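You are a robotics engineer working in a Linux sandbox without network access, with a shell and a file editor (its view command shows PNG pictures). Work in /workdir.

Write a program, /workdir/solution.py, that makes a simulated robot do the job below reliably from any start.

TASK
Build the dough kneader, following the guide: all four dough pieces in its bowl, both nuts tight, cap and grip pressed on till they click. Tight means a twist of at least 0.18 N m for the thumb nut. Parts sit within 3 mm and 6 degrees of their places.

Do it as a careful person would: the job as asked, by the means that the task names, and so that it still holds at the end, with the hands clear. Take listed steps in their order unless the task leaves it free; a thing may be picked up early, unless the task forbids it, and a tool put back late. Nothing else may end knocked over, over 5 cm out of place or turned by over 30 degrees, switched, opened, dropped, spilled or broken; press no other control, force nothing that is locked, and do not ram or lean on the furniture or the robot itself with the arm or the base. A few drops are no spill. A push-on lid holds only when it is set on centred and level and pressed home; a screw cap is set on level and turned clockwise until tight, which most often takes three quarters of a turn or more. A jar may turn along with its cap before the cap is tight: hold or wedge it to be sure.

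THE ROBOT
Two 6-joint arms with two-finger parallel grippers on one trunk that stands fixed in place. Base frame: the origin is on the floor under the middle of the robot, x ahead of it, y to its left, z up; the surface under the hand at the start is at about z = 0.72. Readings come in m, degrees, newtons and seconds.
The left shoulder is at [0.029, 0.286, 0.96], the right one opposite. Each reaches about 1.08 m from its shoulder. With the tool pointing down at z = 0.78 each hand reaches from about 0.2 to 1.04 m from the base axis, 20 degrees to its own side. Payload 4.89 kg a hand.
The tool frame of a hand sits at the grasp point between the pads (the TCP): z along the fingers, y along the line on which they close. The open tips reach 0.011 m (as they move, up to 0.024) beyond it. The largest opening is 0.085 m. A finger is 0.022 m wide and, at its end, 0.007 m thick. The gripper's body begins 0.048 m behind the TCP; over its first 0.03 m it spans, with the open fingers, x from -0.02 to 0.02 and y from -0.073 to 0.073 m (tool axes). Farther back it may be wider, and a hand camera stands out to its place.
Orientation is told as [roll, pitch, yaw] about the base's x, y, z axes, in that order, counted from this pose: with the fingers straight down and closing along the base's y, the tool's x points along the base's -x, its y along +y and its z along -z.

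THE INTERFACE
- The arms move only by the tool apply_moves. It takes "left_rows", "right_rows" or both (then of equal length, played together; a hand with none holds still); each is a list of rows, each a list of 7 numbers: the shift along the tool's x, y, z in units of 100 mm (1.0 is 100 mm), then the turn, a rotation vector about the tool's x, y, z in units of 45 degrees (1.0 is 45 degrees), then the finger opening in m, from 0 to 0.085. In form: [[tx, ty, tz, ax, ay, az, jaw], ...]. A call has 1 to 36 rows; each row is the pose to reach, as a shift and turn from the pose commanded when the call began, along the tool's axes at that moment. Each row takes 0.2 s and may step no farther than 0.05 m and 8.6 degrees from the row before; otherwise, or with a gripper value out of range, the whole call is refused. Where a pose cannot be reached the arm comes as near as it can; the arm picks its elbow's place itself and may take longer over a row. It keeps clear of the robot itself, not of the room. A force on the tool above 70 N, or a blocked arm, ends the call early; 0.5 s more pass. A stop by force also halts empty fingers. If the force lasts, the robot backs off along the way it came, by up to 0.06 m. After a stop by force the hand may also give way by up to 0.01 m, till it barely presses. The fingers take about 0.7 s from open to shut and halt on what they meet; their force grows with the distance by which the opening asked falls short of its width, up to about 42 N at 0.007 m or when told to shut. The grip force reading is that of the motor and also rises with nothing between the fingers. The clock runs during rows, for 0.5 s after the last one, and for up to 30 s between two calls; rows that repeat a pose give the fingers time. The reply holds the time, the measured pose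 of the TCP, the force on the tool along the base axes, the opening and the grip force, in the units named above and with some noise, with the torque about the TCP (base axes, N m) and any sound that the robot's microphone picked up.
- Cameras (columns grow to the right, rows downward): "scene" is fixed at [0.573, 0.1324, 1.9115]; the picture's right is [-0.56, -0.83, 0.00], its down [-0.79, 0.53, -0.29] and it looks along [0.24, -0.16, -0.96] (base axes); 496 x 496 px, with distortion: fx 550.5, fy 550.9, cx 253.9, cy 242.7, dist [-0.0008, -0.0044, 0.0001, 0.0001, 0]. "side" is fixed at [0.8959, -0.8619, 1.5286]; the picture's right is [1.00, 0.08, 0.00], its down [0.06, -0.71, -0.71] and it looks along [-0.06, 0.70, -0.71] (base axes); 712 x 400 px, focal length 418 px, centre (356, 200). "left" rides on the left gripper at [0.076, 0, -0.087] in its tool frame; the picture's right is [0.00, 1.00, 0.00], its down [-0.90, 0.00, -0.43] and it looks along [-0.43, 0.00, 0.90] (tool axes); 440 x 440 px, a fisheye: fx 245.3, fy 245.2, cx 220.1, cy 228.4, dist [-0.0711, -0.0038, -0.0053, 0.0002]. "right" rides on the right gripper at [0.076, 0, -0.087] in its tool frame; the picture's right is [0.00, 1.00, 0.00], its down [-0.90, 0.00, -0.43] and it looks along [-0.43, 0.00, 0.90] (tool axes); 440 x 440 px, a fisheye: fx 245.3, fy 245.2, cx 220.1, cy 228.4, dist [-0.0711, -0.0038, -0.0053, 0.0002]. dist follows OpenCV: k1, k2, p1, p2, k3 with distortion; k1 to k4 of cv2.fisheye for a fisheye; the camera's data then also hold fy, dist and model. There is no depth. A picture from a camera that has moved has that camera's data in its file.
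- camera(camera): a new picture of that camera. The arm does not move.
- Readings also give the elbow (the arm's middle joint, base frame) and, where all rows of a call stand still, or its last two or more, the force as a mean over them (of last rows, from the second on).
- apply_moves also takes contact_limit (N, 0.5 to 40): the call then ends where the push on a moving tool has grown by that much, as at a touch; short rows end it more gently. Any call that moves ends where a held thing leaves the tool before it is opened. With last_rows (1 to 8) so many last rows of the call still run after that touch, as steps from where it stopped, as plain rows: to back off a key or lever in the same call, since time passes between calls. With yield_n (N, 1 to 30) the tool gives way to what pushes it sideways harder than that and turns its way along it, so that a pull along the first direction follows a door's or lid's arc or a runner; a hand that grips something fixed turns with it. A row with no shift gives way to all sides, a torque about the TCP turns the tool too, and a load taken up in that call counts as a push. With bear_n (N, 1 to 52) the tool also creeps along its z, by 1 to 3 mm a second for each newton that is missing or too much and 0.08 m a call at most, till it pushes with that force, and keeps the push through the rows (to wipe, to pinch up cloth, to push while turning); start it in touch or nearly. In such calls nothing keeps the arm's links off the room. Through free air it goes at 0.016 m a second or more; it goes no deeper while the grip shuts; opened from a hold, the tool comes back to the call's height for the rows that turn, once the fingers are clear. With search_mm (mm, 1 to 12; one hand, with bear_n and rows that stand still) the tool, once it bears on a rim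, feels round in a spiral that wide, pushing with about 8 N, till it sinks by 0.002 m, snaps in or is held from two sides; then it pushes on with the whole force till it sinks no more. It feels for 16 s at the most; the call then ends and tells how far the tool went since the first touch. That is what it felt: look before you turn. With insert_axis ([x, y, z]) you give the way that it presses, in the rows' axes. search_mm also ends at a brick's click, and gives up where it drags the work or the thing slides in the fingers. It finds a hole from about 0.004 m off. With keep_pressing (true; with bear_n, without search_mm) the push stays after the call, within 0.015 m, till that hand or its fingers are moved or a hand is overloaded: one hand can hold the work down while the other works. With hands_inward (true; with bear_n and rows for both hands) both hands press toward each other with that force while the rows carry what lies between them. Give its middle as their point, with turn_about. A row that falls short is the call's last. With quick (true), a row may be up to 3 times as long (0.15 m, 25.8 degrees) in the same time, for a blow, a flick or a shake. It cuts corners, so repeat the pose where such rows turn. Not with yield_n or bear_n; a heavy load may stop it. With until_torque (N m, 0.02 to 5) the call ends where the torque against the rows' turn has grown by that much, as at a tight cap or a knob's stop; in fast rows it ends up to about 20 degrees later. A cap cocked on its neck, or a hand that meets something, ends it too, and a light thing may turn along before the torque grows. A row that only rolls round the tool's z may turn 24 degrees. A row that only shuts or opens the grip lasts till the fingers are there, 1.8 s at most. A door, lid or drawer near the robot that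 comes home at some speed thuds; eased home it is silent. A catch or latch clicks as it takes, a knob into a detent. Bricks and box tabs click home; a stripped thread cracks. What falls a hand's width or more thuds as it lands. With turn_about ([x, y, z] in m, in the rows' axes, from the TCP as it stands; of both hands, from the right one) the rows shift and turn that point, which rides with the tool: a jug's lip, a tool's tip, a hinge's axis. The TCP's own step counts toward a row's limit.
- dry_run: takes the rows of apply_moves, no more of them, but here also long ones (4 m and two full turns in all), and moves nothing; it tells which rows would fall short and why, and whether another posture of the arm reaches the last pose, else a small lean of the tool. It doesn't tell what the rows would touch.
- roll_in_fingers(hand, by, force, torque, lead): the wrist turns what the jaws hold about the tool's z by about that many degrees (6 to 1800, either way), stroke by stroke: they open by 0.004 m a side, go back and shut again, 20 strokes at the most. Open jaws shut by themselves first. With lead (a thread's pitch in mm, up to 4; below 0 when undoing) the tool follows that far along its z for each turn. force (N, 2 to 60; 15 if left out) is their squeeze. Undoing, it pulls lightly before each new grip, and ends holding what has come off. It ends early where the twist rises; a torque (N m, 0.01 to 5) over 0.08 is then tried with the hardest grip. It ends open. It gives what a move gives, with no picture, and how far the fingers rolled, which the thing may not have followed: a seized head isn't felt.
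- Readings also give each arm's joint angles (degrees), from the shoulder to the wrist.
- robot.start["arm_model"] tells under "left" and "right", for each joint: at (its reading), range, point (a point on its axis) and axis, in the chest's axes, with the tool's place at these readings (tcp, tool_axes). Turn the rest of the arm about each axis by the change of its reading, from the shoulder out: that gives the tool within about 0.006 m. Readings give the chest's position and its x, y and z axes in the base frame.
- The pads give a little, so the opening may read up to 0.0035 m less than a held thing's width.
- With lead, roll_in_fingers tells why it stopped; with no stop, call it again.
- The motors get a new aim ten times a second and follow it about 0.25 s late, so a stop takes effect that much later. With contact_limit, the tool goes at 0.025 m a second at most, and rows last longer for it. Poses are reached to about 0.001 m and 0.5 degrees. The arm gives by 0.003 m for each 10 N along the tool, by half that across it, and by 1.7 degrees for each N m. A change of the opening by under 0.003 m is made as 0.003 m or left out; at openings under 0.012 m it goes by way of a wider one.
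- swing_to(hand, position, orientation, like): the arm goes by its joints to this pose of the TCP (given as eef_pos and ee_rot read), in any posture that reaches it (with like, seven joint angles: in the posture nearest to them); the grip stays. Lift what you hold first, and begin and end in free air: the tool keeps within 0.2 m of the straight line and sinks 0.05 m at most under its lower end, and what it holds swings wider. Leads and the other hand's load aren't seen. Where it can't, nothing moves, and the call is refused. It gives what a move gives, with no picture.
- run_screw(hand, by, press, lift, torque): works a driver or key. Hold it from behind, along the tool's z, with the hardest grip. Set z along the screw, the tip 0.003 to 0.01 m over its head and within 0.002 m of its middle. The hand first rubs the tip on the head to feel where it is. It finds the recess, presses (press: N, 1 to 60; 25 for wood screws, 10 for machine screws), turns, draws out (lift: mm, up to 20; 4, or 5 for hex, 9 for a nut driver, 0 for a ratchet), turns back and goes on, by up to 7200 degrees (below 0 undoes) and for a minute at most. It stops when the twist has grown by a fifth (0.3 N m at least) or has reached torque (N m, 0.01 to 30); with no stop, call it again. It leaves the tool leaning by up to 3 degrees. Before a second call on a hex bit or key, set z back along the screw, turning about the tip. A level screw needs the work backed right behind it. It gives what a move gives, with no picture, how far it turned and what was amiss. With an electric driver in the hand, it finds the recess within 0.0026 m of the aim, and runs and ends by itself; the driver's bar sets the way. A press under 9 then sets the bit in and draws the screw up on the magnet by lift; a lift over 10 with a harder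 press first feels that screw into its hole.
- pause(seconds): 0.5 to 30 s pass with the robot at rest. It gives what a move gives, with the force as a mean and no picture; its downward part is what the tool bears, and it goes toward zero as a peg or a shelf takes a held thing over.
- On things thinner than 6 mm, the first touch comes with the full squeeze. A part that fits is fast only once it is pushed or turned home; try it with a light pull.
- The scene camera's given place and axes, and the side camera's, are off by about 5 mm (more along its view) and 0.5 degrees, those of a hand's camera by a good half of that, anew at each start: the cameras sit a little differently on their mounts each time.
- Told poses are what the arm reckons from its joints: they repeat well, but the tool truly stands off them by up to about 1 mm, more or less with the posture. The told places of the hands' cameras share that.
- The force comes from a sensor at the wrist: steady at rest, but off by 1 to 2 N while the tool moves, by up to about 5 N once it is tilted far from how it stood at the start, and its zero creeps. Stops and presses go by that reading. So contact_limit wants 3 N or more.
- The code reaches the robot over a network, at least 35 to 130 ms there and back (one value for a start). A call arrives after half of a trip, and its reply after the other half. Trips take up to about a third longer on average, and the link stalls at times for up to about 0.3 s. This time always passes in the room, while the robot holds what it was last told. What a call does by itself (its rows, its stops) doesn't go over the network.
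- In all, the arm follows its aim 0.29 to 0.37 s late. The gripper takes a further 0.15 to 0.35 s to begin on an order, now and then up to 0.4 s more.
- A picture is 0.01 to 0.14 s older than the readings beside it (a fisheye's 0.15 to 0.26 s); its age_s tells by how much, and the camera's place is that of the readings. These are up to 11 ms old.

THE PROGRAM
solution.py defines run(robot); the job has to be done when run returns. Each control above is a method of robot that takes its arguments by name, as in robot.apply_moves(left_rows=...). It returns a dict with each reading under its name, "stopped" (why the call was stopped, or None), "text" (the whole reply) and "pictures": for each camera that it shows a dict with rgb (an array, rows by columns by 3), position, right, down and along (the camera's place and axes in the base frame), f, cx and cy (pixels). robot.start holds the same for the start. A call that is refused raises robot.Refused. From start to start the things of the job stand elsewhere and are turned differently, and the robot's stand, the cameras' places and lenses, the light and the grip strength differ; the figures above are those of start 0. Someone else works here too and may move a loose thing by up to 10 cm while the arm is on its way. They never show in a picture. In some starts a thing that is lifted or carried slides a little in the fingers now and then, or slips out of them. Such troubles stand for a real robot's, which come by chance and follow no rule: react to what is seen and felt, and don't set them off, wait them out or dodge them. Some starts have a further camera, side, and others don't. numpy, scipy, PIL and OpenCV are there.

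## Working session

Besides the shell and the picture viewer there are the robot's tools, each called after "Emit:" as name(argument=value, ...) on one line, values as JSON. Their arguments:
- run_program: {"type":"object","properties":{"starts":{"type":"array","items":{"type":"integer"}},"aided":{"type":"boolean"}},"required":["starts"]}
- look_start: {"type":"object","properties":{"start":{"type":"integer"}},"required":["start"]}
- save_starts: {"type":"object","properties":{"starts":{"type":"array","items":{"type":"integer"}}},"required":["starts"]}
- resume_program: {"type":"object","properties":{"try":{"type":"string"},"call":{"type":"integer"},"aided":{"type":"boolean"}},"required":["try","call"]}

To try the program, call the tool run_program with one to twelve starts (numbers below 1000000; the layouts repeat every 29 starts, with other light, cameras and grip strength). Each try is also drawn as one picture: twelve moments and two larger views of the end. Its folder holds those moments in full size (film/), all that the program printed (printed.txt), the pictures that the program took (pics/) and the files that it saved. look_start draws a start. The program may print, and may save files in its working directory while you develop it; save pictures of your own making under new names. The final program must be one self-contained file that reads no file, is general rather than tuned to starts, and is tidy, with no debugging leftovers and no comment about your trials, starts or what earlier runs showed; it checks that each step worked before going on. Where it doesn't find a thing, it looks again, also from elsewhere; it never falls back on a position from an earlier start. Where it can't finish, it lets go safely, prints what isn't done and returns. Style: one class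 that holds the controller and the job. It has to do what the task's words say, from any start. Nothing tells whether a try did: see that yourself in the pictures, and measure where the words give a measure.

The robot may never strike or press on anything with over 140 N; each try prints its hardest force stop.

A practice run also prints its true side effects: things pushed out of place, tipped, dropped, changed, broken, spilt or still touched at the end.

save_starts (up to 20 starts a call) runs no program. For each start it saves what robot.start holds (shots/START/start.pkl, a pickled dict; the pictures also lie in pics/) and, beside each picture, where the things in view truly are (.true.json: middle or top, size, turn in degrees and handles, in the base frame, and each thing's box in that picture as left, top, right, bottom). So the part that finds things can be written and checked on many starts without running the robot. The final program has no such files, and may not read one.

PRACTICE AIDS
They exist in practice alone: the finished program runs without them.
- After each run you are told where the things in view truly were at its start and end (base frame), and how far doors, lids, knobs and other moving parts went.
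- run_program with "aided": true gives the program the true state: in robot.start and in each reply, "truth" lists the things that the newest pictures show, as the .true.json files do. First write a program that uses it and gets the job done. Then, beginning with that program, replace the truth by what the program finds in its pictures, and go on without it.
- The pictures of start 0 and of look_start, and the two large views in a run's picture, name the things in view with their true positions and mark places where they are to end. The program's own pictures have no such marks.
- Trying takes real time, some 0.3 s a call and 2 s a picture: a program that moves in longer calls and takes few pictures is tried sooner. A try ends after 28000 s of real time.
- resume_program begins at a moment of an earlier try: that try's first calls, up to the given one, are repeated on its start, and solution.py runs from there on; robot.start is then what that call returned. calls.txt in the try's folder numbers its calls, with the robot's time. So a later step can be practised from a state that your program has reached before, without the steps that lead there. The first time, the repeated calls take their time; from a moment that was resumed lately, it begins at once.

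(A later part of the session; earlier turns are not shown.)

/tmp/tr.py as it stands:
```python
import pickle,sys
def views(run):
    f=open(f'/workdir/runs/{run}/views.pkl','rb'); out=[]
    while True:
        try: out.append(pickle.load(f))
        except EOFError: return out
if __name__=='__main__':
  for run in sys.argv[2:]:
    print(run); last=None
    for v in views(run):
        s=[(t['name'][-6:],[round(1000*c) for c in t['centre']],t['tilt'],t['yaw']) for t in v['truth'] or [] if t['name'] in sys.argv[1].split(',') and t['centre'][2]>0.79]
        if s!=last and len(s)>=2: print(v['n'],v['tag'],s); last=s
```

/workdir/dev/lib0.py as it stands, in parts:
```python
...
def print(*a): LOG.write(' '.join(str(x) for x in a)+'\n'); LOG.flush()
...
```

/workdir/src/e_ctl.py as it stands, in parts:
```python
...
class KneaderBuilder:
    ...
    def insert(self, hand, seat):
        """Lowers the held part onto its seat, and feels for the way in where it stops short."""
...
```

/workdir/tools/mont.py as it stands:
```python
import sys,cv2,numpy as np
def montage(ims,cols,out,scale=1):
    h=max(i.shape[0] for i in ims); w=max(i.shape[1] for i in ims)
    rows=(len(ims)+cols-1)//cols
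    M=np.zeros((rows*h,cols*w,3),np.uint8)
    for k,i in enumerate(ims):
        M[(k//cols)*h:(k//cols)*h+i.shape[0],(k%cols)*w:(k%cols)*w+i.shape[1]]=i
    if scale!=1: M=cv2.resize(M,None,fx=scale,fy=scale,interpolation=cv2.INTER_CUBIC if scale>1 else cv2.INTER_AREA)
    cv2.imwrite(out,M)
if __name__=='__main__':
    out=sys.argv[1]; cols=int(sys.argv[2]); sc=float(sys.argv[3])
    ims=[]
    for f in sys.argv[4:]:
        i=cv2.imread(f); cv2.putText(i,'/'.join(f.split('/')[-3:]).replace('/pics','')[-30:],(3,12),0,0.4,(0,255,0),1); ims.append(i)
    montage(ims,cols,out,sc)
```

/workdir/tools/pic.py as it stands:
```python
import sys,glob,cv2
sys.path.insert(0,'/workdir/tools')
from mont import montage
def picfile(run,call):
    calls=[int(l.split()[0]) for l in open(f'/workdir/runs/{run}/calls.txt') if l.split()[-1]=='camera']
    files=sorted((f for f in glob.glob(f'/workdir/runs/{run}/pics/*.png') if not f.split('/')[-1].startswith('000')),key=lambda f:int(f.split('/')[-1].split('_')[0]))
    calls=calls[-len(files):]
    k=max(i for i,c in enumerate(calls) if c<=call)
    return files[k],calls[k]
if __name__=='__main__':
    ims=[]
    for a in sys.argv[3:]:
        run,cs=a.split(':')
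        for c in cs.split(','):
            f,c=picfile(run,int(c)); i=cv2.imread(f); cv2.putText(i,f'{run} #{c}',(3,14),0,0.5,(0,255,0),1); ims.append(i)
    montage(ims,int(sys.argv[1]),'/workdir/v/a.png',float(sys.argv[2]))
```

Emit:
run_program(starts=[175,179,181,183], aided=true)

```text
start 175: the program ran to its end; ended at 2463 s after 935 calls; force stops 0; side effects: none; picture: runs/037_start175/film.png
truly, at the start (base frame, m): kneader base middle [0.546, -0.546, 0.798], turned -135.0 degrees; kneader bowl middle [0.769, -0.408, 0.769], turned -135.0 degrees; dough paddle middle [0.454, -0.772, 0.797], turned -135.0 degrees; dough piece middle [0.694, -0.143, 0.74], turned -46.0 degrees; dough piece middle [0.764, -0.233, 0.745], turned -144.0 degrees; dough piece middle [0.623, -0.268, 0.745], turned -54.0 degrees; dough piece middle [0.493, -0.312, 0.737], turned 5.0 degrees; cross bar middle [0.341, -0.751, 0.735], turned -135.0 degrees; brass bush middle [0.109, -0.751, 0.734], turned -60.0 degrees; crank arm middle [0.35, -0.666, 0.747], turned 38.0 degrees; thumb nut middle [0.489, -0.832, 0.738], turned -62.0 degrees; thumb nut middle [0.351, -0.956, 0.738], turned -103.0 degrees; red cap middle [0.12, -0.845, 0.727], turned -68.0 degrees; wooden grip middle [0.832, -0.216, 0.741], turned 153.0 degrees; orange t-shirt middle [0.14, -0.982, 0.752], its own corners (two of the hem, then the upper outer ends) [[0.08, -0.929, 0.721], [0.137, -0.974, 0.721], [0.105, -1.086, 0.721], [0.155, -0.889, 0.721]], the middle of its top edge [0.183, -1.057, 0.725], 21% lying open
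truly, at the end (base frame, m): kneader base middle [0.546, -0.546, 0.798], turned -135.0 degrees; kneader bowl middle [0.546, -0.546, 0.789], turned -150.0 degrees; dough paddle middle [0.546, -0.545, 0.821], turned -135.0 degrees; dough piece middle [0.501, -0.539, 0.77], turned 54.0 degrees; dough piece middle [0.546, -0.506, 0.769], turned 126.0 degrees; dough piece middle [0.58, -0.546, 0.769], turned -58.0 degrees; dough piece middle [0.546, -0.579, 0.77], turned -90.0 degrees; cross bar middle [0.546, -0.546, 0.849], turned 45.0 degrees; brass bush middle [0.547, -0.545, 0.854], turned 60.0 degrees; crank arm middle [0.58, -0.666, 0.742], turned -150.0 degrees; thumb nut middle [0.621, -0.471, 0.864], turned -51.0 degrees; thumb nut middle [0.471, -0.621, 0.864], turned -52.0 degrees; red cap middle [0.12, -0.845, 0.727], turned -68.0 degrees; wooden grip middle [0.832, -0.216, 0.741], turned 153.0 degrees; grey work board middle [0.546, -0.546, 0.724], turned -135.0 degrees; kneader guide middle [0.733, -0.733, 0.853], turned -135.0 degrees
Not done: crank, cap, grip (there is no way to take hold of the crank).

start 179: the program ran to its end; ended at 2373 s after 951 calls; force stops 0; side effects: none; picture: runs/037_start179/film.png
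truly, at the start (base frame, m): kneader base middle [0.815, -0.122, 0.798], turned -176.0 degrees; kneader bowl middle [0.882, 0.105, 0.769], turned -90.0 degrees; dough paddle middle [0.917, -0.375, 0.797], turned -90.0 degrees; dough piece middle [0.771, 0.234, 0.745], turned -63.0 degrees; dough piece middle [0.646, 0.26, 0.74], turned -67.0 degrees; dough piece middle [0.724, 0.078, 0.745], turned -101.0 degrees; dough piece middle [0.597, -0.07, 0.736], turned 37.0 degrees; cross bar middle [0.822, -0.44, 0.735], turned -90.0 degrees; brass bush middle [0.637, -0.464, 0.734], turned 25.0 degrees; crank arm middle [0.669, -0.293, 0.747], turned 44.0 degrees; thumb nut middle [0.989, -0.595, 0.733], turned 50.0 degrees; thumb nut middle [0.918, -0.606, 0.733], turned 173.0 degrees; red cap middle [0.733, -0.512, 0.736], turned -110.0 degrees; wooden grip middle [0.906, 0.23, 0.741], turned -8.0 degrees
truly, at the end (base frame, m): kneader base middle [0.78, -0.121, 0.798], turned -174.0 degrees; kneader bowl middle [0.78, -0.123, 0.789], turned -100.0 degrees; dough paddle middle [0.78, -0.123, 0.821], turned 7.0 degrees; dough piece middle [0.758, -0.156, 0.769], turned -1.0 degrees; dough piece middle [0.755, -0.101, 0.769], turned -100.0 degrees; dough piece middle [0.802, -0.096, 0.769], turned -18.0 degrees; dough piece middle [0.812, -0.145, 0.769], turned -30.0 degrees; cross bar middle [0.779, -0.12, 0.849], turned 6.0 degrees; brass bush middle [0.637, -0.464, 0.734], turned 25.0 degrees; crank arm middle [0.669, -0.293, 0.747], turned 44.0 degrees; thumb nut middle [0.888, -0.154, 0.758], turned 110.0 degrees; thumb nut middle [0.885, -0.111, 0.864], turned -132.0 degrees; red cap middle [0.733, -0.512, 0.736], turned -110.0 degrees; wooden grip middle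 [0.906, 0.224, 0.741], turned -84.0 degrees; napkin middle [0.612, 0.438, 0.72], its own corners [[0.478, 0.575, 0.721], [0.474, 0.315, 0.721], [0.737, 0.307, 0.721], [0.741, 0.567, 0.722]], 100% lying open; kitchen scale tare button middle [0.225, -0.739, 0.779], slid to -0.0 (shut 0.0, open 0.002)
truly, parts that move: kitchen scale tare button slides from 0 (shut) to 2 (open) mm: -0 at the start, -0 to -0 on the way, -0 at the end
Not done: nut, bush, crank, cap, grip (the nut is not to be found).

start 181: the program ran to its end; ended at 2684 s after 1083 calls; force stops 0; side effects: none; picture: runs/037_start181/film.png
truly, at the start (base frame, m): kneader base middle [0.801, -0.165, 0.798], turned -6.0 degrees; kneader bowl middle [0.882, 0.105, 0.769], turned -90.0 degrees; dough paddle middle [0.917, -0.375, 0.797], turned -90.0 degrees; dough piece middle [0.568, 0.146, 0.736], turned 8.0 degrees; dough piece middle [0.639, 0.253, 0.739], turned -133.0 degrees; dough piece middle [0.644, 0.103, 0.74], turned 112.0 degrees; dough piece middle [0.598, 0.001, 0.736], turned -172.0 degrees; cross bar middle [0.791, -0.503, 0.735], turned -96.0 degrees; brass bush middle [0.67, -0.637, 0.73], turned -1.0 degrees; crank arm middle [0.61, -0.357, 0.738], turned 87.0 degrees; thumb nut middle [1.005, -0.478, 0.729], turned 76.0 degrees; thumb nut middle [0.93, -0.58, 0.738], turned -13.0 degrees; red cap middle [0.708, -0.643, 0.727], turned 137.0 degrees; wooden grip middle [0.85, 0.271, 0.741], turned -157.0 degrees
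truly, at the end (base frame, m): kneader base middle [0.801, -0.165, 0.798], turned -5.0 degrees; kneader bowl middle [0.801, -0.164, 0.789], turned -90.0 degrees; dough paddle middle [0.801, -0.164, 0.821], turned 172.0 degrees; dough piece middle [0.828, -0.144, 0.769], turned -83.0 degrees; dough piece middle [0.779, -0.134, 0.769], turned -169.0 degrees; dough piece middle [0.775, -0.186, 0.769], turned 150.0 degrees; dough piece middle [0.829, -0.193, 0.769], turned 97.0 degrees; cross bar middle [0.8, -0.165, 0.849], turned -5.0 degrees; brass bush middle [0.67, -0.637, 0.73], turned -1.0 degrees; crank arm middle [0.61, -0.357, 0.738], turned 87.0 degrees; thumb nut middle [0.695, -0.155, 0.864], turned 76.0 degrees; thumb nut middle [0.801, -0.215, 0.767], turned 123.0 degrees; red cap middle [0.708, -0.643, 0.727], turned 137.0 degrees; wooden grip middle [0.847, 0.276, 0.741], turned 124.0 degrees; napkin middle [0.611, 0.439, 0.72], its own corners [[0.478, 0.575, 0.721], [0.474, 0.315, 0.721], [0.737, 0.308, 0.721], [0.741, 0.568, 0.722]], 100% lying open; kitchen scale tare button middle [0.225, -0.739, 0.779], slid to -0.0 (shut 0.0, open 0.002)
truly, parts that move: kitchen scale tare button slides from 0 (shut) to 2 (open) mm: -0 at the start, -0 to -0 on the way, -0 at the end
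Not done: nut, bush, crank, cap, grip (the nut is not to be found).

start 183: the program ran to its end; ended at 2978 s after 1537 calls; force stops 1, the hardest at 173 N; side effects: kn lump1 broken; picture: runs/037_start183/film.png
truly, at the start (base frame, m): kneader base middle [0.872, -0.05, 0.798], turned -90.0 degrees; kneader bowl middle [0.917, 0.212, 0.769], turned 99.0 degrees; dough paddle middle [0.967, -0.275, 0.797], turned -90.0 degrees; dough piece middle [0.694, 0.214, 0.74], turned -42.0 degrees; dough piece middle [0.695, 0.339, 0.74], turned 15.0 degrees; dough piece middle [0.779, 0.179, 0.745], turned 57.0 degrees; dough piece middle [0.695, -0.015, 0.74], turned -121.0 degrees; cross bar middle [0.872, -0.34, 0.735], turned -90.0 degrees; brass bush middle [0.708, -0.536, 0.73], turned 82.0 degrees; crank arm middle [0.754, -0.173, 0.747], turned -97.0 degrees; thumb nut middle [1.016, -0.431, 0.738], turned -89.0 degrees; thumb nut middle [1.01, -0.484, 0.738], turned -67.0 degrees; red cap middle [0.728, -0.411, 0.736], turned 133.0 degrees; wooden grip middle [0.933, 0.436, 0.732], turned -126.0 degrees
truly, at the end (base frame, m): kneader base middle [0.84, -0.063, 0.798], turned -74.0 degrees; kneader bowl middle [0.841, -0.064, 0.789], turned 95.0 degrees; dough paddle middle [0.841, -0.064, 0.821], turned -76.0 degrees; dough piece middle [0.813, -0.046, 0.769], turned -64.0 degrees; dough piece middle [0.873, -0.084, 0.766], turned 92.0 degrees; dough piece middle [0.857, -0.034, 0.769], turned -40.0 degrees; dough piece middle [0.821, -0.097, 0.769], turned -93.0 degrees; cross bar middle [0.872, -0.34, 0.735], turned -90.0 degrees; brass bush middle [0.708, -0.536, 0.73], turned 82.0 degrees; crank arm middle [0.573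, -0.064, 0.738], turned -157.0 degrees; thumb nut middle [1.016, -0.431, 0.738], turned -89.0 degrees; thumb nut middle [1.01, -0.484, 0.738], turned -66.0 degrees; red cap middle [0.728, -0.411, 0.736], turned 133.0 degrees; wooden grip middle [0.933, 0.436, 0.732], turned -126.0 degrees; kitchen scale tare button middle [0.275, -0.639, 0.779], slid to -0.0 (shut 0.0, open 0.002); kitchen scale middle [0.33, -0.725, 0.769], turned 180.0 degrees
truly, parts that move: kitchen scale tare button slides from 0 (shut) to 2 (open) mm: -0 at the start, -0 to -0 on the way, -0 at the end
Not done: dough, bar, nut, nut, bush, crank, cap, grip (the fingers missed the dough).
```

```bash
cd /workdir; grep -n "PRACTICE\|SETBACK\|^== \|upon\|STOP.*\(force\|N\b\)" runs/037_start183/log.txt | grep -v "passed its limit\|touch" | cut -c1-230 | head -90
```

```text
1:== find_parts  call 0 t 0 cpu 0 pics 0
17:== set_up_base  call 50 t 106 cpu 44 pics 20
96:== set_up_base  call 115 t 268 cpu 55 pics 34
101:== advance bowl call 130 t 320 cpu 80 pics 41
118:  PRACTICE DROP bowl row 16
119:  SETBACK the part slipped out of the fingers
120:== advance bowl call 153 t 373 cpu 83 pics 48
129:== advance paddle call 170 t 412 cpu 86 pics 55
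143:  PRACTICE DROP paddle row 15
144:  SETBACK the part slipped out of the fingers
145:== advance paddle call 185 t 444 cpu 90 pics 59
154:== advance dough call 199 t 483 cpu 103 pics 66
190:== advance dough call 235 t 550 cpu 105 pics 74
199:== advance dough call 243 t 567 cpu 107 pics 77
222:  SETBACK the part slipped out of the fingers
223:== advance dough call 270 t 609 cpu 107 pics 81
265:  SETBACK the part slipped out of the fingers
281:== advance dough call 370 t 794 cpu 133 pics 109
317:== advance dough call 406 t 886 cpu 135 pics 117
327:== advance dough call 413 t 901 cpu 137 pics 120
358:== advance dough call 443 t 961 cpu 138 pics 128
367:== advance dough call 450 t 976 cpu 140 pics 131
432:  SETBACK the fingers missed the dough
433:== advance dough call 527 t 1097 cpu 143 pics 142
498:  SETBACK the fingers missed the dough
514:== advance dough call 654 t 1323 cpu 169 pics 173
579:  SETBACK the fingers missed the dough
580:== advance dough call 731 t 1465 cpu 172 pics 184
591:  SETBACK the dough seems to have moved
592:== advance dough call 755 t 1513 cpu 175 pics 195
654:  SETBACK the fingers missed the dough
670:== advance dough call 867 t 1711 cpu 200 pics 219
737:  SETBACK the fingers missed the dough
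738:== advance dough call 950 t 1862 cpu 203 pics 233
746:  SETBACK the dough seems to have moved
747:== advance dough call 960 t 1885 cpu 206 pics 237
809:  SETBACK the fingers missed the dough
825:== advance dough call 1072 t 2083 cpu 231 pics 261
889:  SETBACK the part slipped out of the fingers
890:== advance dough call 1149 t 2225 cpu 234 pics 272
953:  SETBACK the part slipped out of the fingers
954:== advance dough call 1220 t 2356 cpu 244 pics 280
963:  SETBACK the dough seems to have moved
979:== advance dough call 1286 t 2500 cpu 282 pics 308
1044:  SETBACK the fingers missed the dough
1045:== advance dough call 1362 t 2644 cpu 293 pics 319
1117:== advance dough call 1494 t 2894 cpu 301 pics 354
```

```bash
cd /workdir && sed -n 367,435p runs/037_start183/log.txt | grep -v "seconds=0.5" | cut -c1-210; grep -n "STOP" runs/037_start183/log.txt | grep -i "force" | cut -c1-330
```

```text
== advance dough call 450 t 976 cpu 140 pics 131
  > locate dough
   views till # 456
  inspect left dough  False 0.39 at [658.5 325.8 736.1] lean 33.6 yaw 4 | minus truth [5.5 -0.2 30.1] tilt 180 yaw 171.0
   high views till # 464
   views till # 470
  inspect left dough  True 0.33 at [738.7 434.0 735.8] lean 0.0 yaw 4 | minus truth [85.7 108.0 29.8] tilt 180 yaw 171.0
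  > pick left dough
   # 473 camera
  > glance dough
     fit glance dough match 0.29 score 6 moved [3.0 1.4 0.0] rot [-0.  -0.  -0.1]
   # 474 1023s left=6 contact_limit=5 [739.0 433.9 782.6] [0.1, 0.2, 78.7] F [0.9, -0.6, 0.1] T [0.1, 0.13, -0.01] w 50.1 f 0.1  
   # 475 1026s left=11 contact_limit=5 [738.2 434.0 747.0] [-0.2, -0.2, 78.7] F [0.9, 0.0, -0.3] T [0.01, 0.15, 0.0] w 50.1 f 0.1  
   # 476 1027s left=4 contact_limit=3 [739.3 434.7 744.8] [0.1, 0.2, 78.7] F [1.0, 0.1, -0.2] T [0.01, 0.15, 0.0] w 50.1 f 0.1  
   # 477 1029s left=4 [739.8 433.9 744.7] [0.1, 0.2, 78.7] F [0.9, 0.0, -0.2] T [0.02, 0.13, -0.01] w 38.1 f 0.0  
   # 481 1034s left=4 [739.4 434.4 744.7] [0.1, 0.2, 78.7] F [1.0, -0.4, 0.2] T [0.07, 0.14, -0.01] w 50.1 f 0.1  
   # 482 1036s left=4 [739.3 434.4 744.7] [0.1, 0.2, 78.7] F [0.9, -0.3, 0.0] T [0.05, 0.12, -0.01] w 37.2 f 0.1  
   # 486 1041s left=4 [739.8 433.9 744.6] [0.1, 0.2, 78.7] F [1.3, 0.3, -0.2] T [-0.03, 0.19, -0.01] w 50.1 f 0.2  
   # 487 1043s left=4 [739.2 434.3 744.7] [0.1, 0.2, 78.7] F [1.0, 0.0, 0.0] T [0.03, 0.16, 0.0] w 36.0 f 0.0  
   # 491 1048s left=4 [739.1 434.3 744.7] [0.1, 0.2, 78.7] F [0.6, -0.2, -0.3] T [0.05, 0.1, 0.0] w 50.1 f 0.0  
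   # 492 1050s left=4 [739.2 434.3 744.7] [0.1, 0.2, 78.7] F [1.0, 0.0, -0.1] T [0.04, 0.16, 0.0] w 36.0 f 0.0  
   # 496 1055s left=4 [739.1 434.3 744.7] [0.1, 0.2, 78.7] F [1.1, -0.1, -0.1] T [0.05, 0.17, -0.01] w 50.1 f 0.1  
   # 497 1057s left=4 [739.2 434.3 744.7] [0.1, 0.2, 78.7] F [0.7, 0.0, -0.1] T [0.02, 0.12, 0.0] w 35.1 f 0.1  
   # 501 1062s left=4 [739.2 434.3 744.7] [0.1, 0.2, 78.7] F [0.9, -0.1, 0.2] T [0.05, 0.15, 0.0] w 50.1 f 0.0  
   # 502 1064s left=4 [739.1 434.3 744.8] [0.1, 0.2, 78.7] F [1.0, 0.0, 0.3] T [0.02, 0.14, 0.0] w 33.9 f 0.1  
   # 506 1069s left=4 [739.2 434.3 744.8] [0.1, 0.2, 78.7] F [0.7, -0.2, -0.1] T [0.06, 0.11, -0.01] w 50.1 f 0.0  
   # 507 1071s left=4 [739.2 434.3 744.8] [0.1, 0.2, 78.7] F [0.9, -0.5, 0.2] T [0.1, 0.13, 0.0] w 33.3 f 0.1  
   # 511 1076s left=4 [739.2 434.3 744.8] [0.1, 0.2, 78.7] F [1.0, -0.2, 0.1] T [0.05, 0.15, 0.0] w 50.1 f 0.1  
   # 512 1078s left=4 [739.2 434.3 744.9] [0.1, 0.2, 78.7] F [1.1, 0.0, 0.3] T [0.02, 0.16, 0.0] w 32.1 f 0.1  
   # 516 1083s left=4 [739.2 434.3 744.9] [0.1, 0.2, 78.7] F [0.8, -0.1, 0.0] T [0.05, 0.12, 0.0] w 50.1 f 0.0  
   # 517 1085s left=4 [739.2 434.3 745.0] [0.1, 0.2, 78.7] F [0.9, 0.0, 0.2] T [0.02, 0.13, 0.0] w 31.2 f 0.1  
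   # 526 1096s left=4 [739.3 434.5 744.1] [0.1, 0.2, 78.7] F [0.9, -0.4, 0.2] T [0.08, 0.15, 0.0] w 50.1 f 0.1  
   # 527 1097s left=5 [738.6 433.5 783.5] [0.1, 0.2, 78.7] F [1.5, 0.1, -1.0] T [0.02, 0.24, -0.01] w 50.1 f 0.0  
  SETBACK the fingers missed the dough
== advance dough call 527 t 1097 cpu 143 pics 142
  > locate dough
   views till # 533
1102:   # 1482 2875s left=4 [653.5 326.2 746.7] [0.1, 0.1, -1.0] F [0.6, -1.0, 5.3] T [0.05, 0.27, -0.02] w 32.7 f 8.0 STOP stopped in row 1 (left hand): the force on the tool passed its limit at 173 N (the readings are from after the stop); the commanded pose is now the me 
```

```bash
cd /workdir && sed -n 199,281p runs/037_start183/log.txt | grep -v "seconds=0.5\|found" | cut -c1-190 | awk 'NR<34 || NR>48'; echo ......; sed -n 1045,1130p runs/037_start183/log.txt | grep -v "seconds=0.5\|found" | cut -c1-200 | grep -v "left=4 \[.*w 50.[01]"
```

```text
== advance dough call 243 t 567 cpu 107 pics 77
  > locate dough
   views till # 249
  inspect left dough  True 0.61 at [695.7 338.6 739.9] lean 0.0 yaw 2 | minus truth [0.7 -0.4 -0.1] tilt 33 yaw 14.0
  > pick left dough
   # 251 camera
  > glance dough
     fit glance dough match 0.60 score 60 moved [0.7 0.4 0.0] rot [ 0.   0.  -0.3]
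   # 252 584s left=5 contact_limit=5 [695.9 338.6 787.5] [0.1, -0.3, 2.3] F [0.9, 0.1, -0.4] T [0.0, 0.13, -0.01] w 50.4 f 0.1  
   # 253 586s left=9 contact_limit=5 [695.7 339.3 756.2] [-0.2, 0.1, 2.8] F [0.6, 0.3, -0.1] T [-0.01, 0.06, 0.0] w 50.4 f 0.0  
   # 254 588s left=4 contact_limit=3 [695.6 337.8 754.0] [0.4, 0.1, 2.4] F [0.8, 0.3, -0.4] T [-0.04, 0.13, 0.0] w 50.4 f 0.0  
   # 255 590s left=4 [695.5 337.8 754.0] [0.4, 0.1, 2.4] F [1.0, 0.3, 0.0] T [-0.04, 0.15, 0.01] w 38.4 f 0.9  
   # 259 595s left=4 [695.6 337.8 754.0] [0.4, 0.1, 2.4] F [0.7, 0.4, -0.4] T [-0.04, 0.11, 0.01] w 50.4 f 0.1  
   # 260 597s left=4 [695.5 337.8 754.4] [0.4, 0.1, 2.4] F [0.9, 0.3, 0.4] T [-0.02, 0.15, 0.01] w 36.3 f 2.0  
   # 264 602s left=5 contact_limit=20 [695.9 338.3 769.1] [0.4, 0.1, 2.4] F [1.2, 0.5, -1.1] T [-0.06, 0.17, -0.03] w 36.3 f 1.9  
  > set_down left
   # 265 604s left=16 [804.8 229.7 837.0] [-0.7, -3.1, -29.2] F [1.1, 0.3, -0.5] T [-0.01, 0.18, -0.01] w 38.7 f 0.1 STOP stopped in row 7 (left hand): the held thing left the tool; the comm
  SETBACK the part slipped out of the fingers
== advance dough call 270 t 609 cpu 107 pics 81
  > locate dough
   high views till # 278
   views till # 285
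  inspect left dough  True 0.38 at [684.5 433.6 735.9] lean 0.0 yaw 0 | minus truth [31.5 107.6 29.9] tilt 180 yaw 171.0
  > pick left dough
   # 288 camera
  > glance dough
     fit glance dough match 0.29 score 7 moved [3.9 1.3 0.0] rot [-0. -0. -0.]
   # 289 646s left=6 contact_limit=5 [684.2 433.8 783.2] [0.0, 0.1, 75.2] F [1.3, 0.3, -0.1] T [-0.03, 0.19, -0.01] w 50.4 f 0.0  
   # 290 649s left=11 contact_limit=5 [684.5 433.4 746.9] [0.0, 0.1, 75.2] F [1.1, -0.2, -0.2] T [0.03, 0.17, 0.0] w 50.4 f 0.0  
   # 291 650s left=4 contact_limit=3 [684.7 433.5 744.2] [0.0, 0.1, 75.2] F [0.6, 0.3, -0.3] T [-0.03, 0.11, 0.01] w 50.4 f 0.0  
   # 292 652s left=4 [684.8 433.4 744.4] [0.3, -0.2, 75.2] F [1.0, 0.4, 0.2] T [-0.03, 0.11, 0.01] w 38.4 f 0.5  
   # 296 657s left=4 [684.8 433.4 744.4] [0.3, -0.2, 75.2] F [0.8, 0.1, -0.6] T [0.0, 0.12, 0.0] w 50.4 f 0.1  
   # 297 659s left=4 [684.8 433.4 744.5] [0.3, -0.2, 75.2] F [0.7, 0.2, -0.3] T [-0.03, 0.1, 0.0] w 37.2 f 0.1  
......
== advance dough call 1362 t 2644 cpu 293 pics 319
  > locate dough
   views till # 1368
  inspect left dough  False 0.36 at [556.5 490.1 732.0] lean 0.0 yaw -2 | minus truth [-95.5 163.1 26.0] tilt 180 yaw 171.0
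   high views till # 1377
  > find_on_base dough
  > count_dough right dough
   views till # 1384
  > follow_assembly right
     fit follow_assembly base match 0.55 score 2185 moved [-1.5 1.6 -0.1] rot [-0.1 -0.  -0. ]
     fit follow_assembly base match 0.42 score 382 moved [-0.2 0.0 0.1] rot [-0. -0. -0.]
  paddle at [839.5 -62.2 822.1] lean 0.3 yaw -73 | minus truth [-1.5 1.8 1.1] tilt 0 yaw -73.0
   high views till # 1434
   views till # 1441
  inspect left dough  True 0.29 at [653.5 325.5 731.4] lean 0.0 yaw -1 | minus truth [1.5 -1.5 25.4] tilt 180 yaw 171.0
  > pick left dough
   # 1443 camera
  > glance dough
     fit glance dough match 0.23 score -3 moved [0.9 0.6 0.0] rot [ 0.  -0.  -0.3]
   # 1444 2821s left=5 contact_limit=5 [653.8 325.9 778.8] [-0.4, -0.1, -0.5] F [1.0, -0.3, 1.2] T [0.08, 0.16, 0.01] w 50.1 f 0.0  
   # 1445 2823s left=9 contact_limit=5 [653.4 325.2 747.4] [0.3, -0.1, -0.5] F [1.1, -0.7, 0.8] T [0.13, 0.17, -0.01] w 50.1 f 0.1  
   # 1446 2825s left=3 contact_limit=3 [652.9 326.2 745.4] [0.0, 0.3, -1.0] F [1.1, -0.2, 0.8] T [0.08, 0.18, -0.01] w 50.1 f 0.1  
   # 1447 2826s left=4 [653.3 325.3 745.5] [0.0, 0.3, -1.0] F [1.1, -0.2, 0.8] T [0.07, 0.19, -0.01] w 38.1 f 0.0  
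   # 1452 2834s left=4 [653.3 325.3 745.5] [0.0, 0.3, -1.0] F [0.9, -0.7, 0.7] T [0.13, 0.15, 0.0] w 37.2 f 0.1  
   # 1457 2840s left=4 [653.3 325.3 745.5] [0.0, 0.3, -1.0] F [1.0, -0.2, 0.9] T [0.06, 0.18, -0.01] w 36.0 f 0.0  
   # 1462 2847s left=4 [653.3 325.3 745.5] [0.0, 0.3, -1.0] F [1.1, -0.5, 1.2] T [0.11, 0.18, 0.0] w 35.1 f 0.1  
   # 1467 2854s left=4 [653.3 325.3 745.5] [0.0, 0.3, -1.0] F [1.0, -0.3, 0.8] T [0.09, 0.16, -0.01] w 35.1 f 0.1  
   # 1472 2861s left=4 [653.3 325.3 745.5] [0.0, 0.3, -1.0] F [1.1, -0.1, 0.9] T [0.04, 0.18, 0.0] w 33.9 f 0.0  
   # 1477 2868s left=4 [653.3 325.3 745.5] [0.0, 0.3, -1.0] F [0.9, -0.1, 0.7] T [0.05, 0.14, -0.01] w 33.3 f 0.1  
   # 1482 2875s left=4 [653.5 326.2 746.7] [0.1, 0.1, -1.0] F [0.6, -1.0, 5.3] T [0.05, 0.27, -0.02] w 32.7 f 8.0 STOP stopped in row 1 (left hand): the force on the tool passed its limit at 173 N (th
   # 1486 2880s left=5 contact_limit=20 [653.4 326.2 760.8] [0.0, 0.3, -0.9] F [1.2, -0.5, -0.2] T [0.1, 0.19, -0.02] w 32.4 f 1.2  
  > set_down left
  > check_hold left
   # 1489 camera
     held at [574.2 -249.1 756.6] lean 0.1 yaw -45 | minus truth [4.2 -1.1 -3.4] tilt 166 yaw 126.0
   # 1490 2887s left=2 contact_limit=5 [571.7 -249.4 771.9] [0.1, 0.4, -45.1] F [1.2, -0.5, -0.1] T [0.09, 0.2, -0.01] w 32.4 f 1.5  
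   # 1491 2889s left=7 contact_limit=4 [573.4 -249.4 754.8] [0.1, 0.4, -45.1] F [1.0, -0.7, 0.8] T [0.13, 0.16, -0.01] w 32.4 f 1.1  
   # 1492 2891s left=5 contact_limit=3 [572.8 -249.7 751.3] [0.1, 0.4, -45.1] F [1.3, -0.3, 0.6] T [0.05, 0.21, 0.0] w 32.4 f 2.1  
  > let_go left
   # 1493 2893s left=4 [572.8 -249.7 751.3] [0.1, 0.4, -45.1] F [1.0, -0.2, 1.0] T [0.03, 0.18, 0.0] w 44.1 f 0.6  
   # 1494 2894s left=6 [572.7 -250.0 785.2] [0.1, 0.3, -45.1] F [1.4, -0.3, -0.1] T [0.06, 0.2, -0.03] w 44.1 f 0.1  
== advance dough call 1494 t 2894 cpu 301 pics 354
  > locate dough
   views till # 1502
  inspect right dough  True 0.69 at [561.0 -253.8 738.7] lean 0.0 yaw -46 | minus truth [-2.0 1.2 5.7] tilt 160 yaw 134.0
  > pick right dough
   # 1505 camera
  > glance dough
     fit glance dough match 0.63 score 64 moved [0.5 0.1 0.0] rot [-0.  -0.  -0.2]
   # 1506 2922s right=6 contact_limit=5 [561.5 -253.8 786.1] [0.0, -0.1, -0.9] F [0.1, 0.3, 1.4] T [-0.02, 0.02, 0.01] w 50.4 f 0.0  
   # 1507 2925s right=11 contact_limit=5 [560.5 -254.0 749.3] [0.0, -0.1, -0.9] F [-0.7, 0.6, 1.7] T [-0.06, -0.09, 0.01] w 50.4 f 0.1  
   # 1508 2926s right=4 contact_limit=3 [560.6 -253.7 747.5] [0.0, 0.6, -0.9] F [-0.7, 0.1, 1.9] T [-0.02, -0.1, 0.0] w 50.4 f 0.0  
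   # 1509 2928s right=4 [560.6 -253.7 747.5] [0.0, 0.6, -0.9] F [-0.9, 0.0, 2.0] T [0.0, -0.12, 0.01] w 38.4 f 0.0  
```

```bash
cd /workdir && python - <<'E'
import sys; sys.path.insert(0,'/tmp')
from tr import views
last=None
for v in views('037_start183'):
    s=[([round(1000*c) for c in t['centre']]) for t in v['truth'] or [] if 'dough piece' in t['name'] and t['centre'][1]>0.1]
    if s and s!=last: print(v['n'],v['tag'],s); last=s
E
grep -n "^1482\|^1483\|^1481" -A3 runs/037_start183/calls.txt | cut -c1-400
```

```text
3 None [[694, 214, 740], [695, 339, 740], [779, 179, 745]]
230 check_hold [[695, 339, 740], [779, 179, 745]]
272 None [[653, 326, 706], [779, 179, 745]]
438 check_hold [[653, 326, 706]]
952 None [[652, 326, 706]]
1059 None [[652, 327, 706]]
1481:1481 2873.6 s apply_moves
1482:1482 2874.7 s apply_moves
1483:1483 2875.8 s pause
1484-1484 2876.8 s pause
1485-1485 2877.9 s pause
1486-1486 2879.6 s apply_moves
```

```bash
cd /workdir && python tools/pic.py 3 1.3 037_start183:251,272,281,1437,1441,1443
```

```text
(no output)
```

View /workdir/v/a.png

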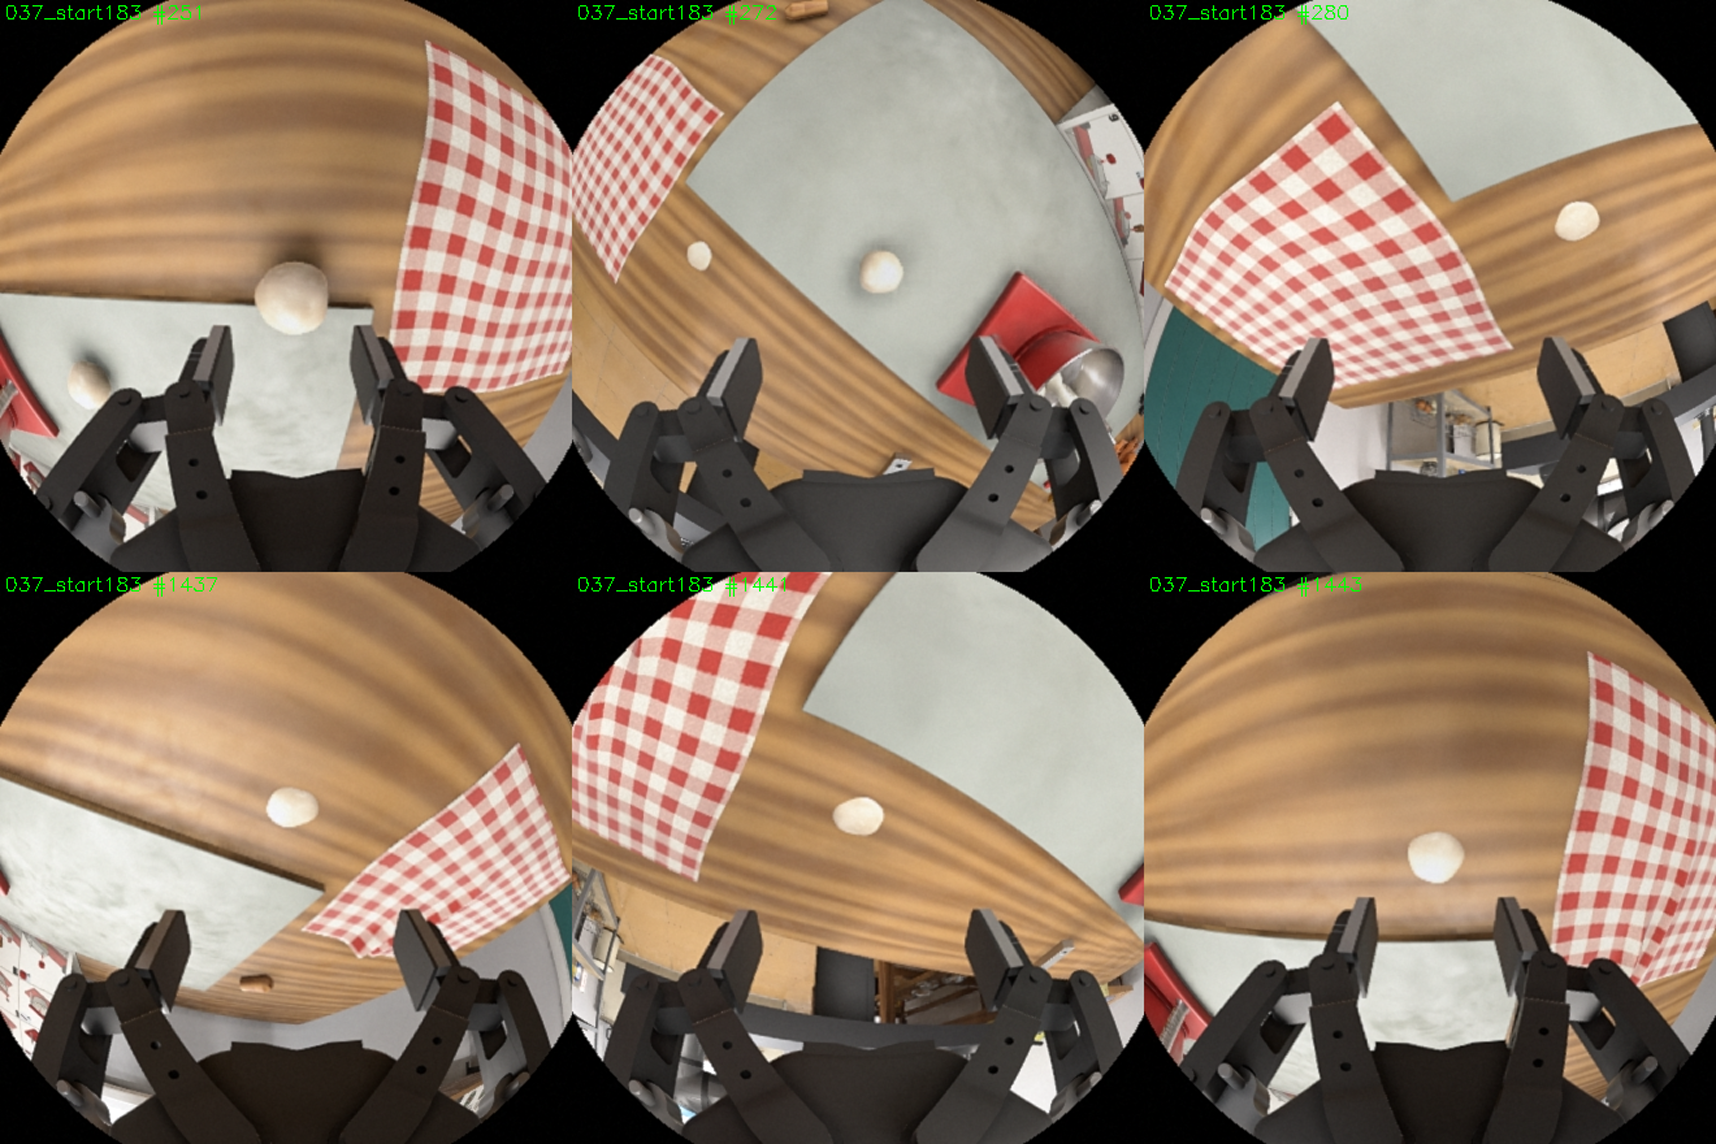

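```bash
cd /workdir && for r in 175 179 181; do echo "=== $r"; grep -n "PRACTICE\|SETBACK\|upon\|find_on_base" -A0 runs/037_start$r/log.txt | grep -v "^--" | cut -c1-130 | head -32; done
```

```text
=== 175
35:  PRACTICE DROP bowl row 13
36:  SETBACK the part slipped out of the fingers
40:  > find_on_base bowl
60:  PRACTICE DROP paddle row 14
61:  SETBACK the part slipped out of the fingers
114:  SETBACK the dough seems to have moved
311:  PRACTICE DROP bar row 2
313:  SETBACK the part slipped out of the fingers
371:  PRACTICE DROP nut row 13
372:  SETBACK the part slipped out of the fingers
382:  > find_on_base nut
395:  upon nut 0.65 206 [468.1 -640.5 865.9] lean 1
396:  upon nut 0.42 131 [468.1 -640.6 870.7] lean 179
595:  PRACTICE DROP crank row 7
596:  SETBACK the part slipped out of the fingers
614:  SETBACK the fingers missed the crank
644:  SETBACK the fingers missed the crank
652:  SETBACK there is no way to take hold of the crank
657:  SETBACK there is no way to take hold of the crank
682:  SETBACK there is no way to take hold of the crank
687:  SETBACK there is no way to take hold of the crank
692:  SETBACK there is no way to take hold of the crank
717:  SETBACK there is no way to take hold of the crank
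722:  SETBACK there is no way to take hold of the crank
727:  SETBACK there is no way to take hold of the crank
750:  SETBACK there is no way to take hold of the crank
755:  SETBACK there is no way to take hold of the crank
760:  SETBACK there is no way to take hold of the crank
=== 179
57:  PRACTICE DROP bowl row 15
58:  SETBACK the part slipped out of the fingers
62:  > find_on_base bowl
82:  PRACTICE DROP paddle row 19
83:  SETBACK the part slipped out of the fingers
87:  > find_on_base paddle
284:  PRACTICE DROP bar row 17
285:  SETBACK the part slipped out of the fingers
295:  > find_on_base bar
303:  upon bar 0.65 1213 [804.6 -175.1 835.0] lean 0
424:  PRACTICE DROP nut row 12
425:  SETBACK the part slipped out of the fingers
443:  SETBACK the fingers missed the nut
582:  SETBACK there is no way to take hold of the nut
590:  SETBACK there is no way to take hold of the nut
617:  > find_on_base nut
625:  > find_on_base nut
633:  > find_on_base nut
641:  > find_on_base nut
=== 181
39:  PRACTICE DROP bowl row 12
40:  SETBACK the part slipped out of the fingers
44:  > find_on_base bowl
65:  PRACTICE DROP paddle row 16
66:  SETBACK the part slipped out of the fingers
72:  > find_on_base paddle
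79:  upon paddle 0.51 585 [808.5 -213.1 813.0] lean 47
344:  PRACTICE DROP bar row 16
345:  SETBACK the part slipped out of the fingers
437:  PRACTICE DROP nut row 12
438:  SETBACK the part slipped out of the fingers
448:  > find_on_base nut
460:  upon nut 0.37 48 [660.2 -129.2 766.9] lean 91
461:  upon nut 0.35 35 [1005.1 -289.4 742.7] lean 61
469:  > find_on_base nut
481:  upon nut 0.28 16 [669.4 -148.2 854.9] lean 95
482:  upon nut 0.30 16 [997.2 -267.6 730.8] lean 126
490:  > find_on_base nut
503:  upon nut 0.31 26 [667.4 -140.8 842.6] lean 97
504:  upon nut 0.29 12 [1017.7 -171.4 747.2] lean 41
520:  SETBACK the fingers missed the nut
626:  > find_on_base nut
634:  > find_on_base nut
642:  > find_on_base nut
650:  > find_on_base nut
```

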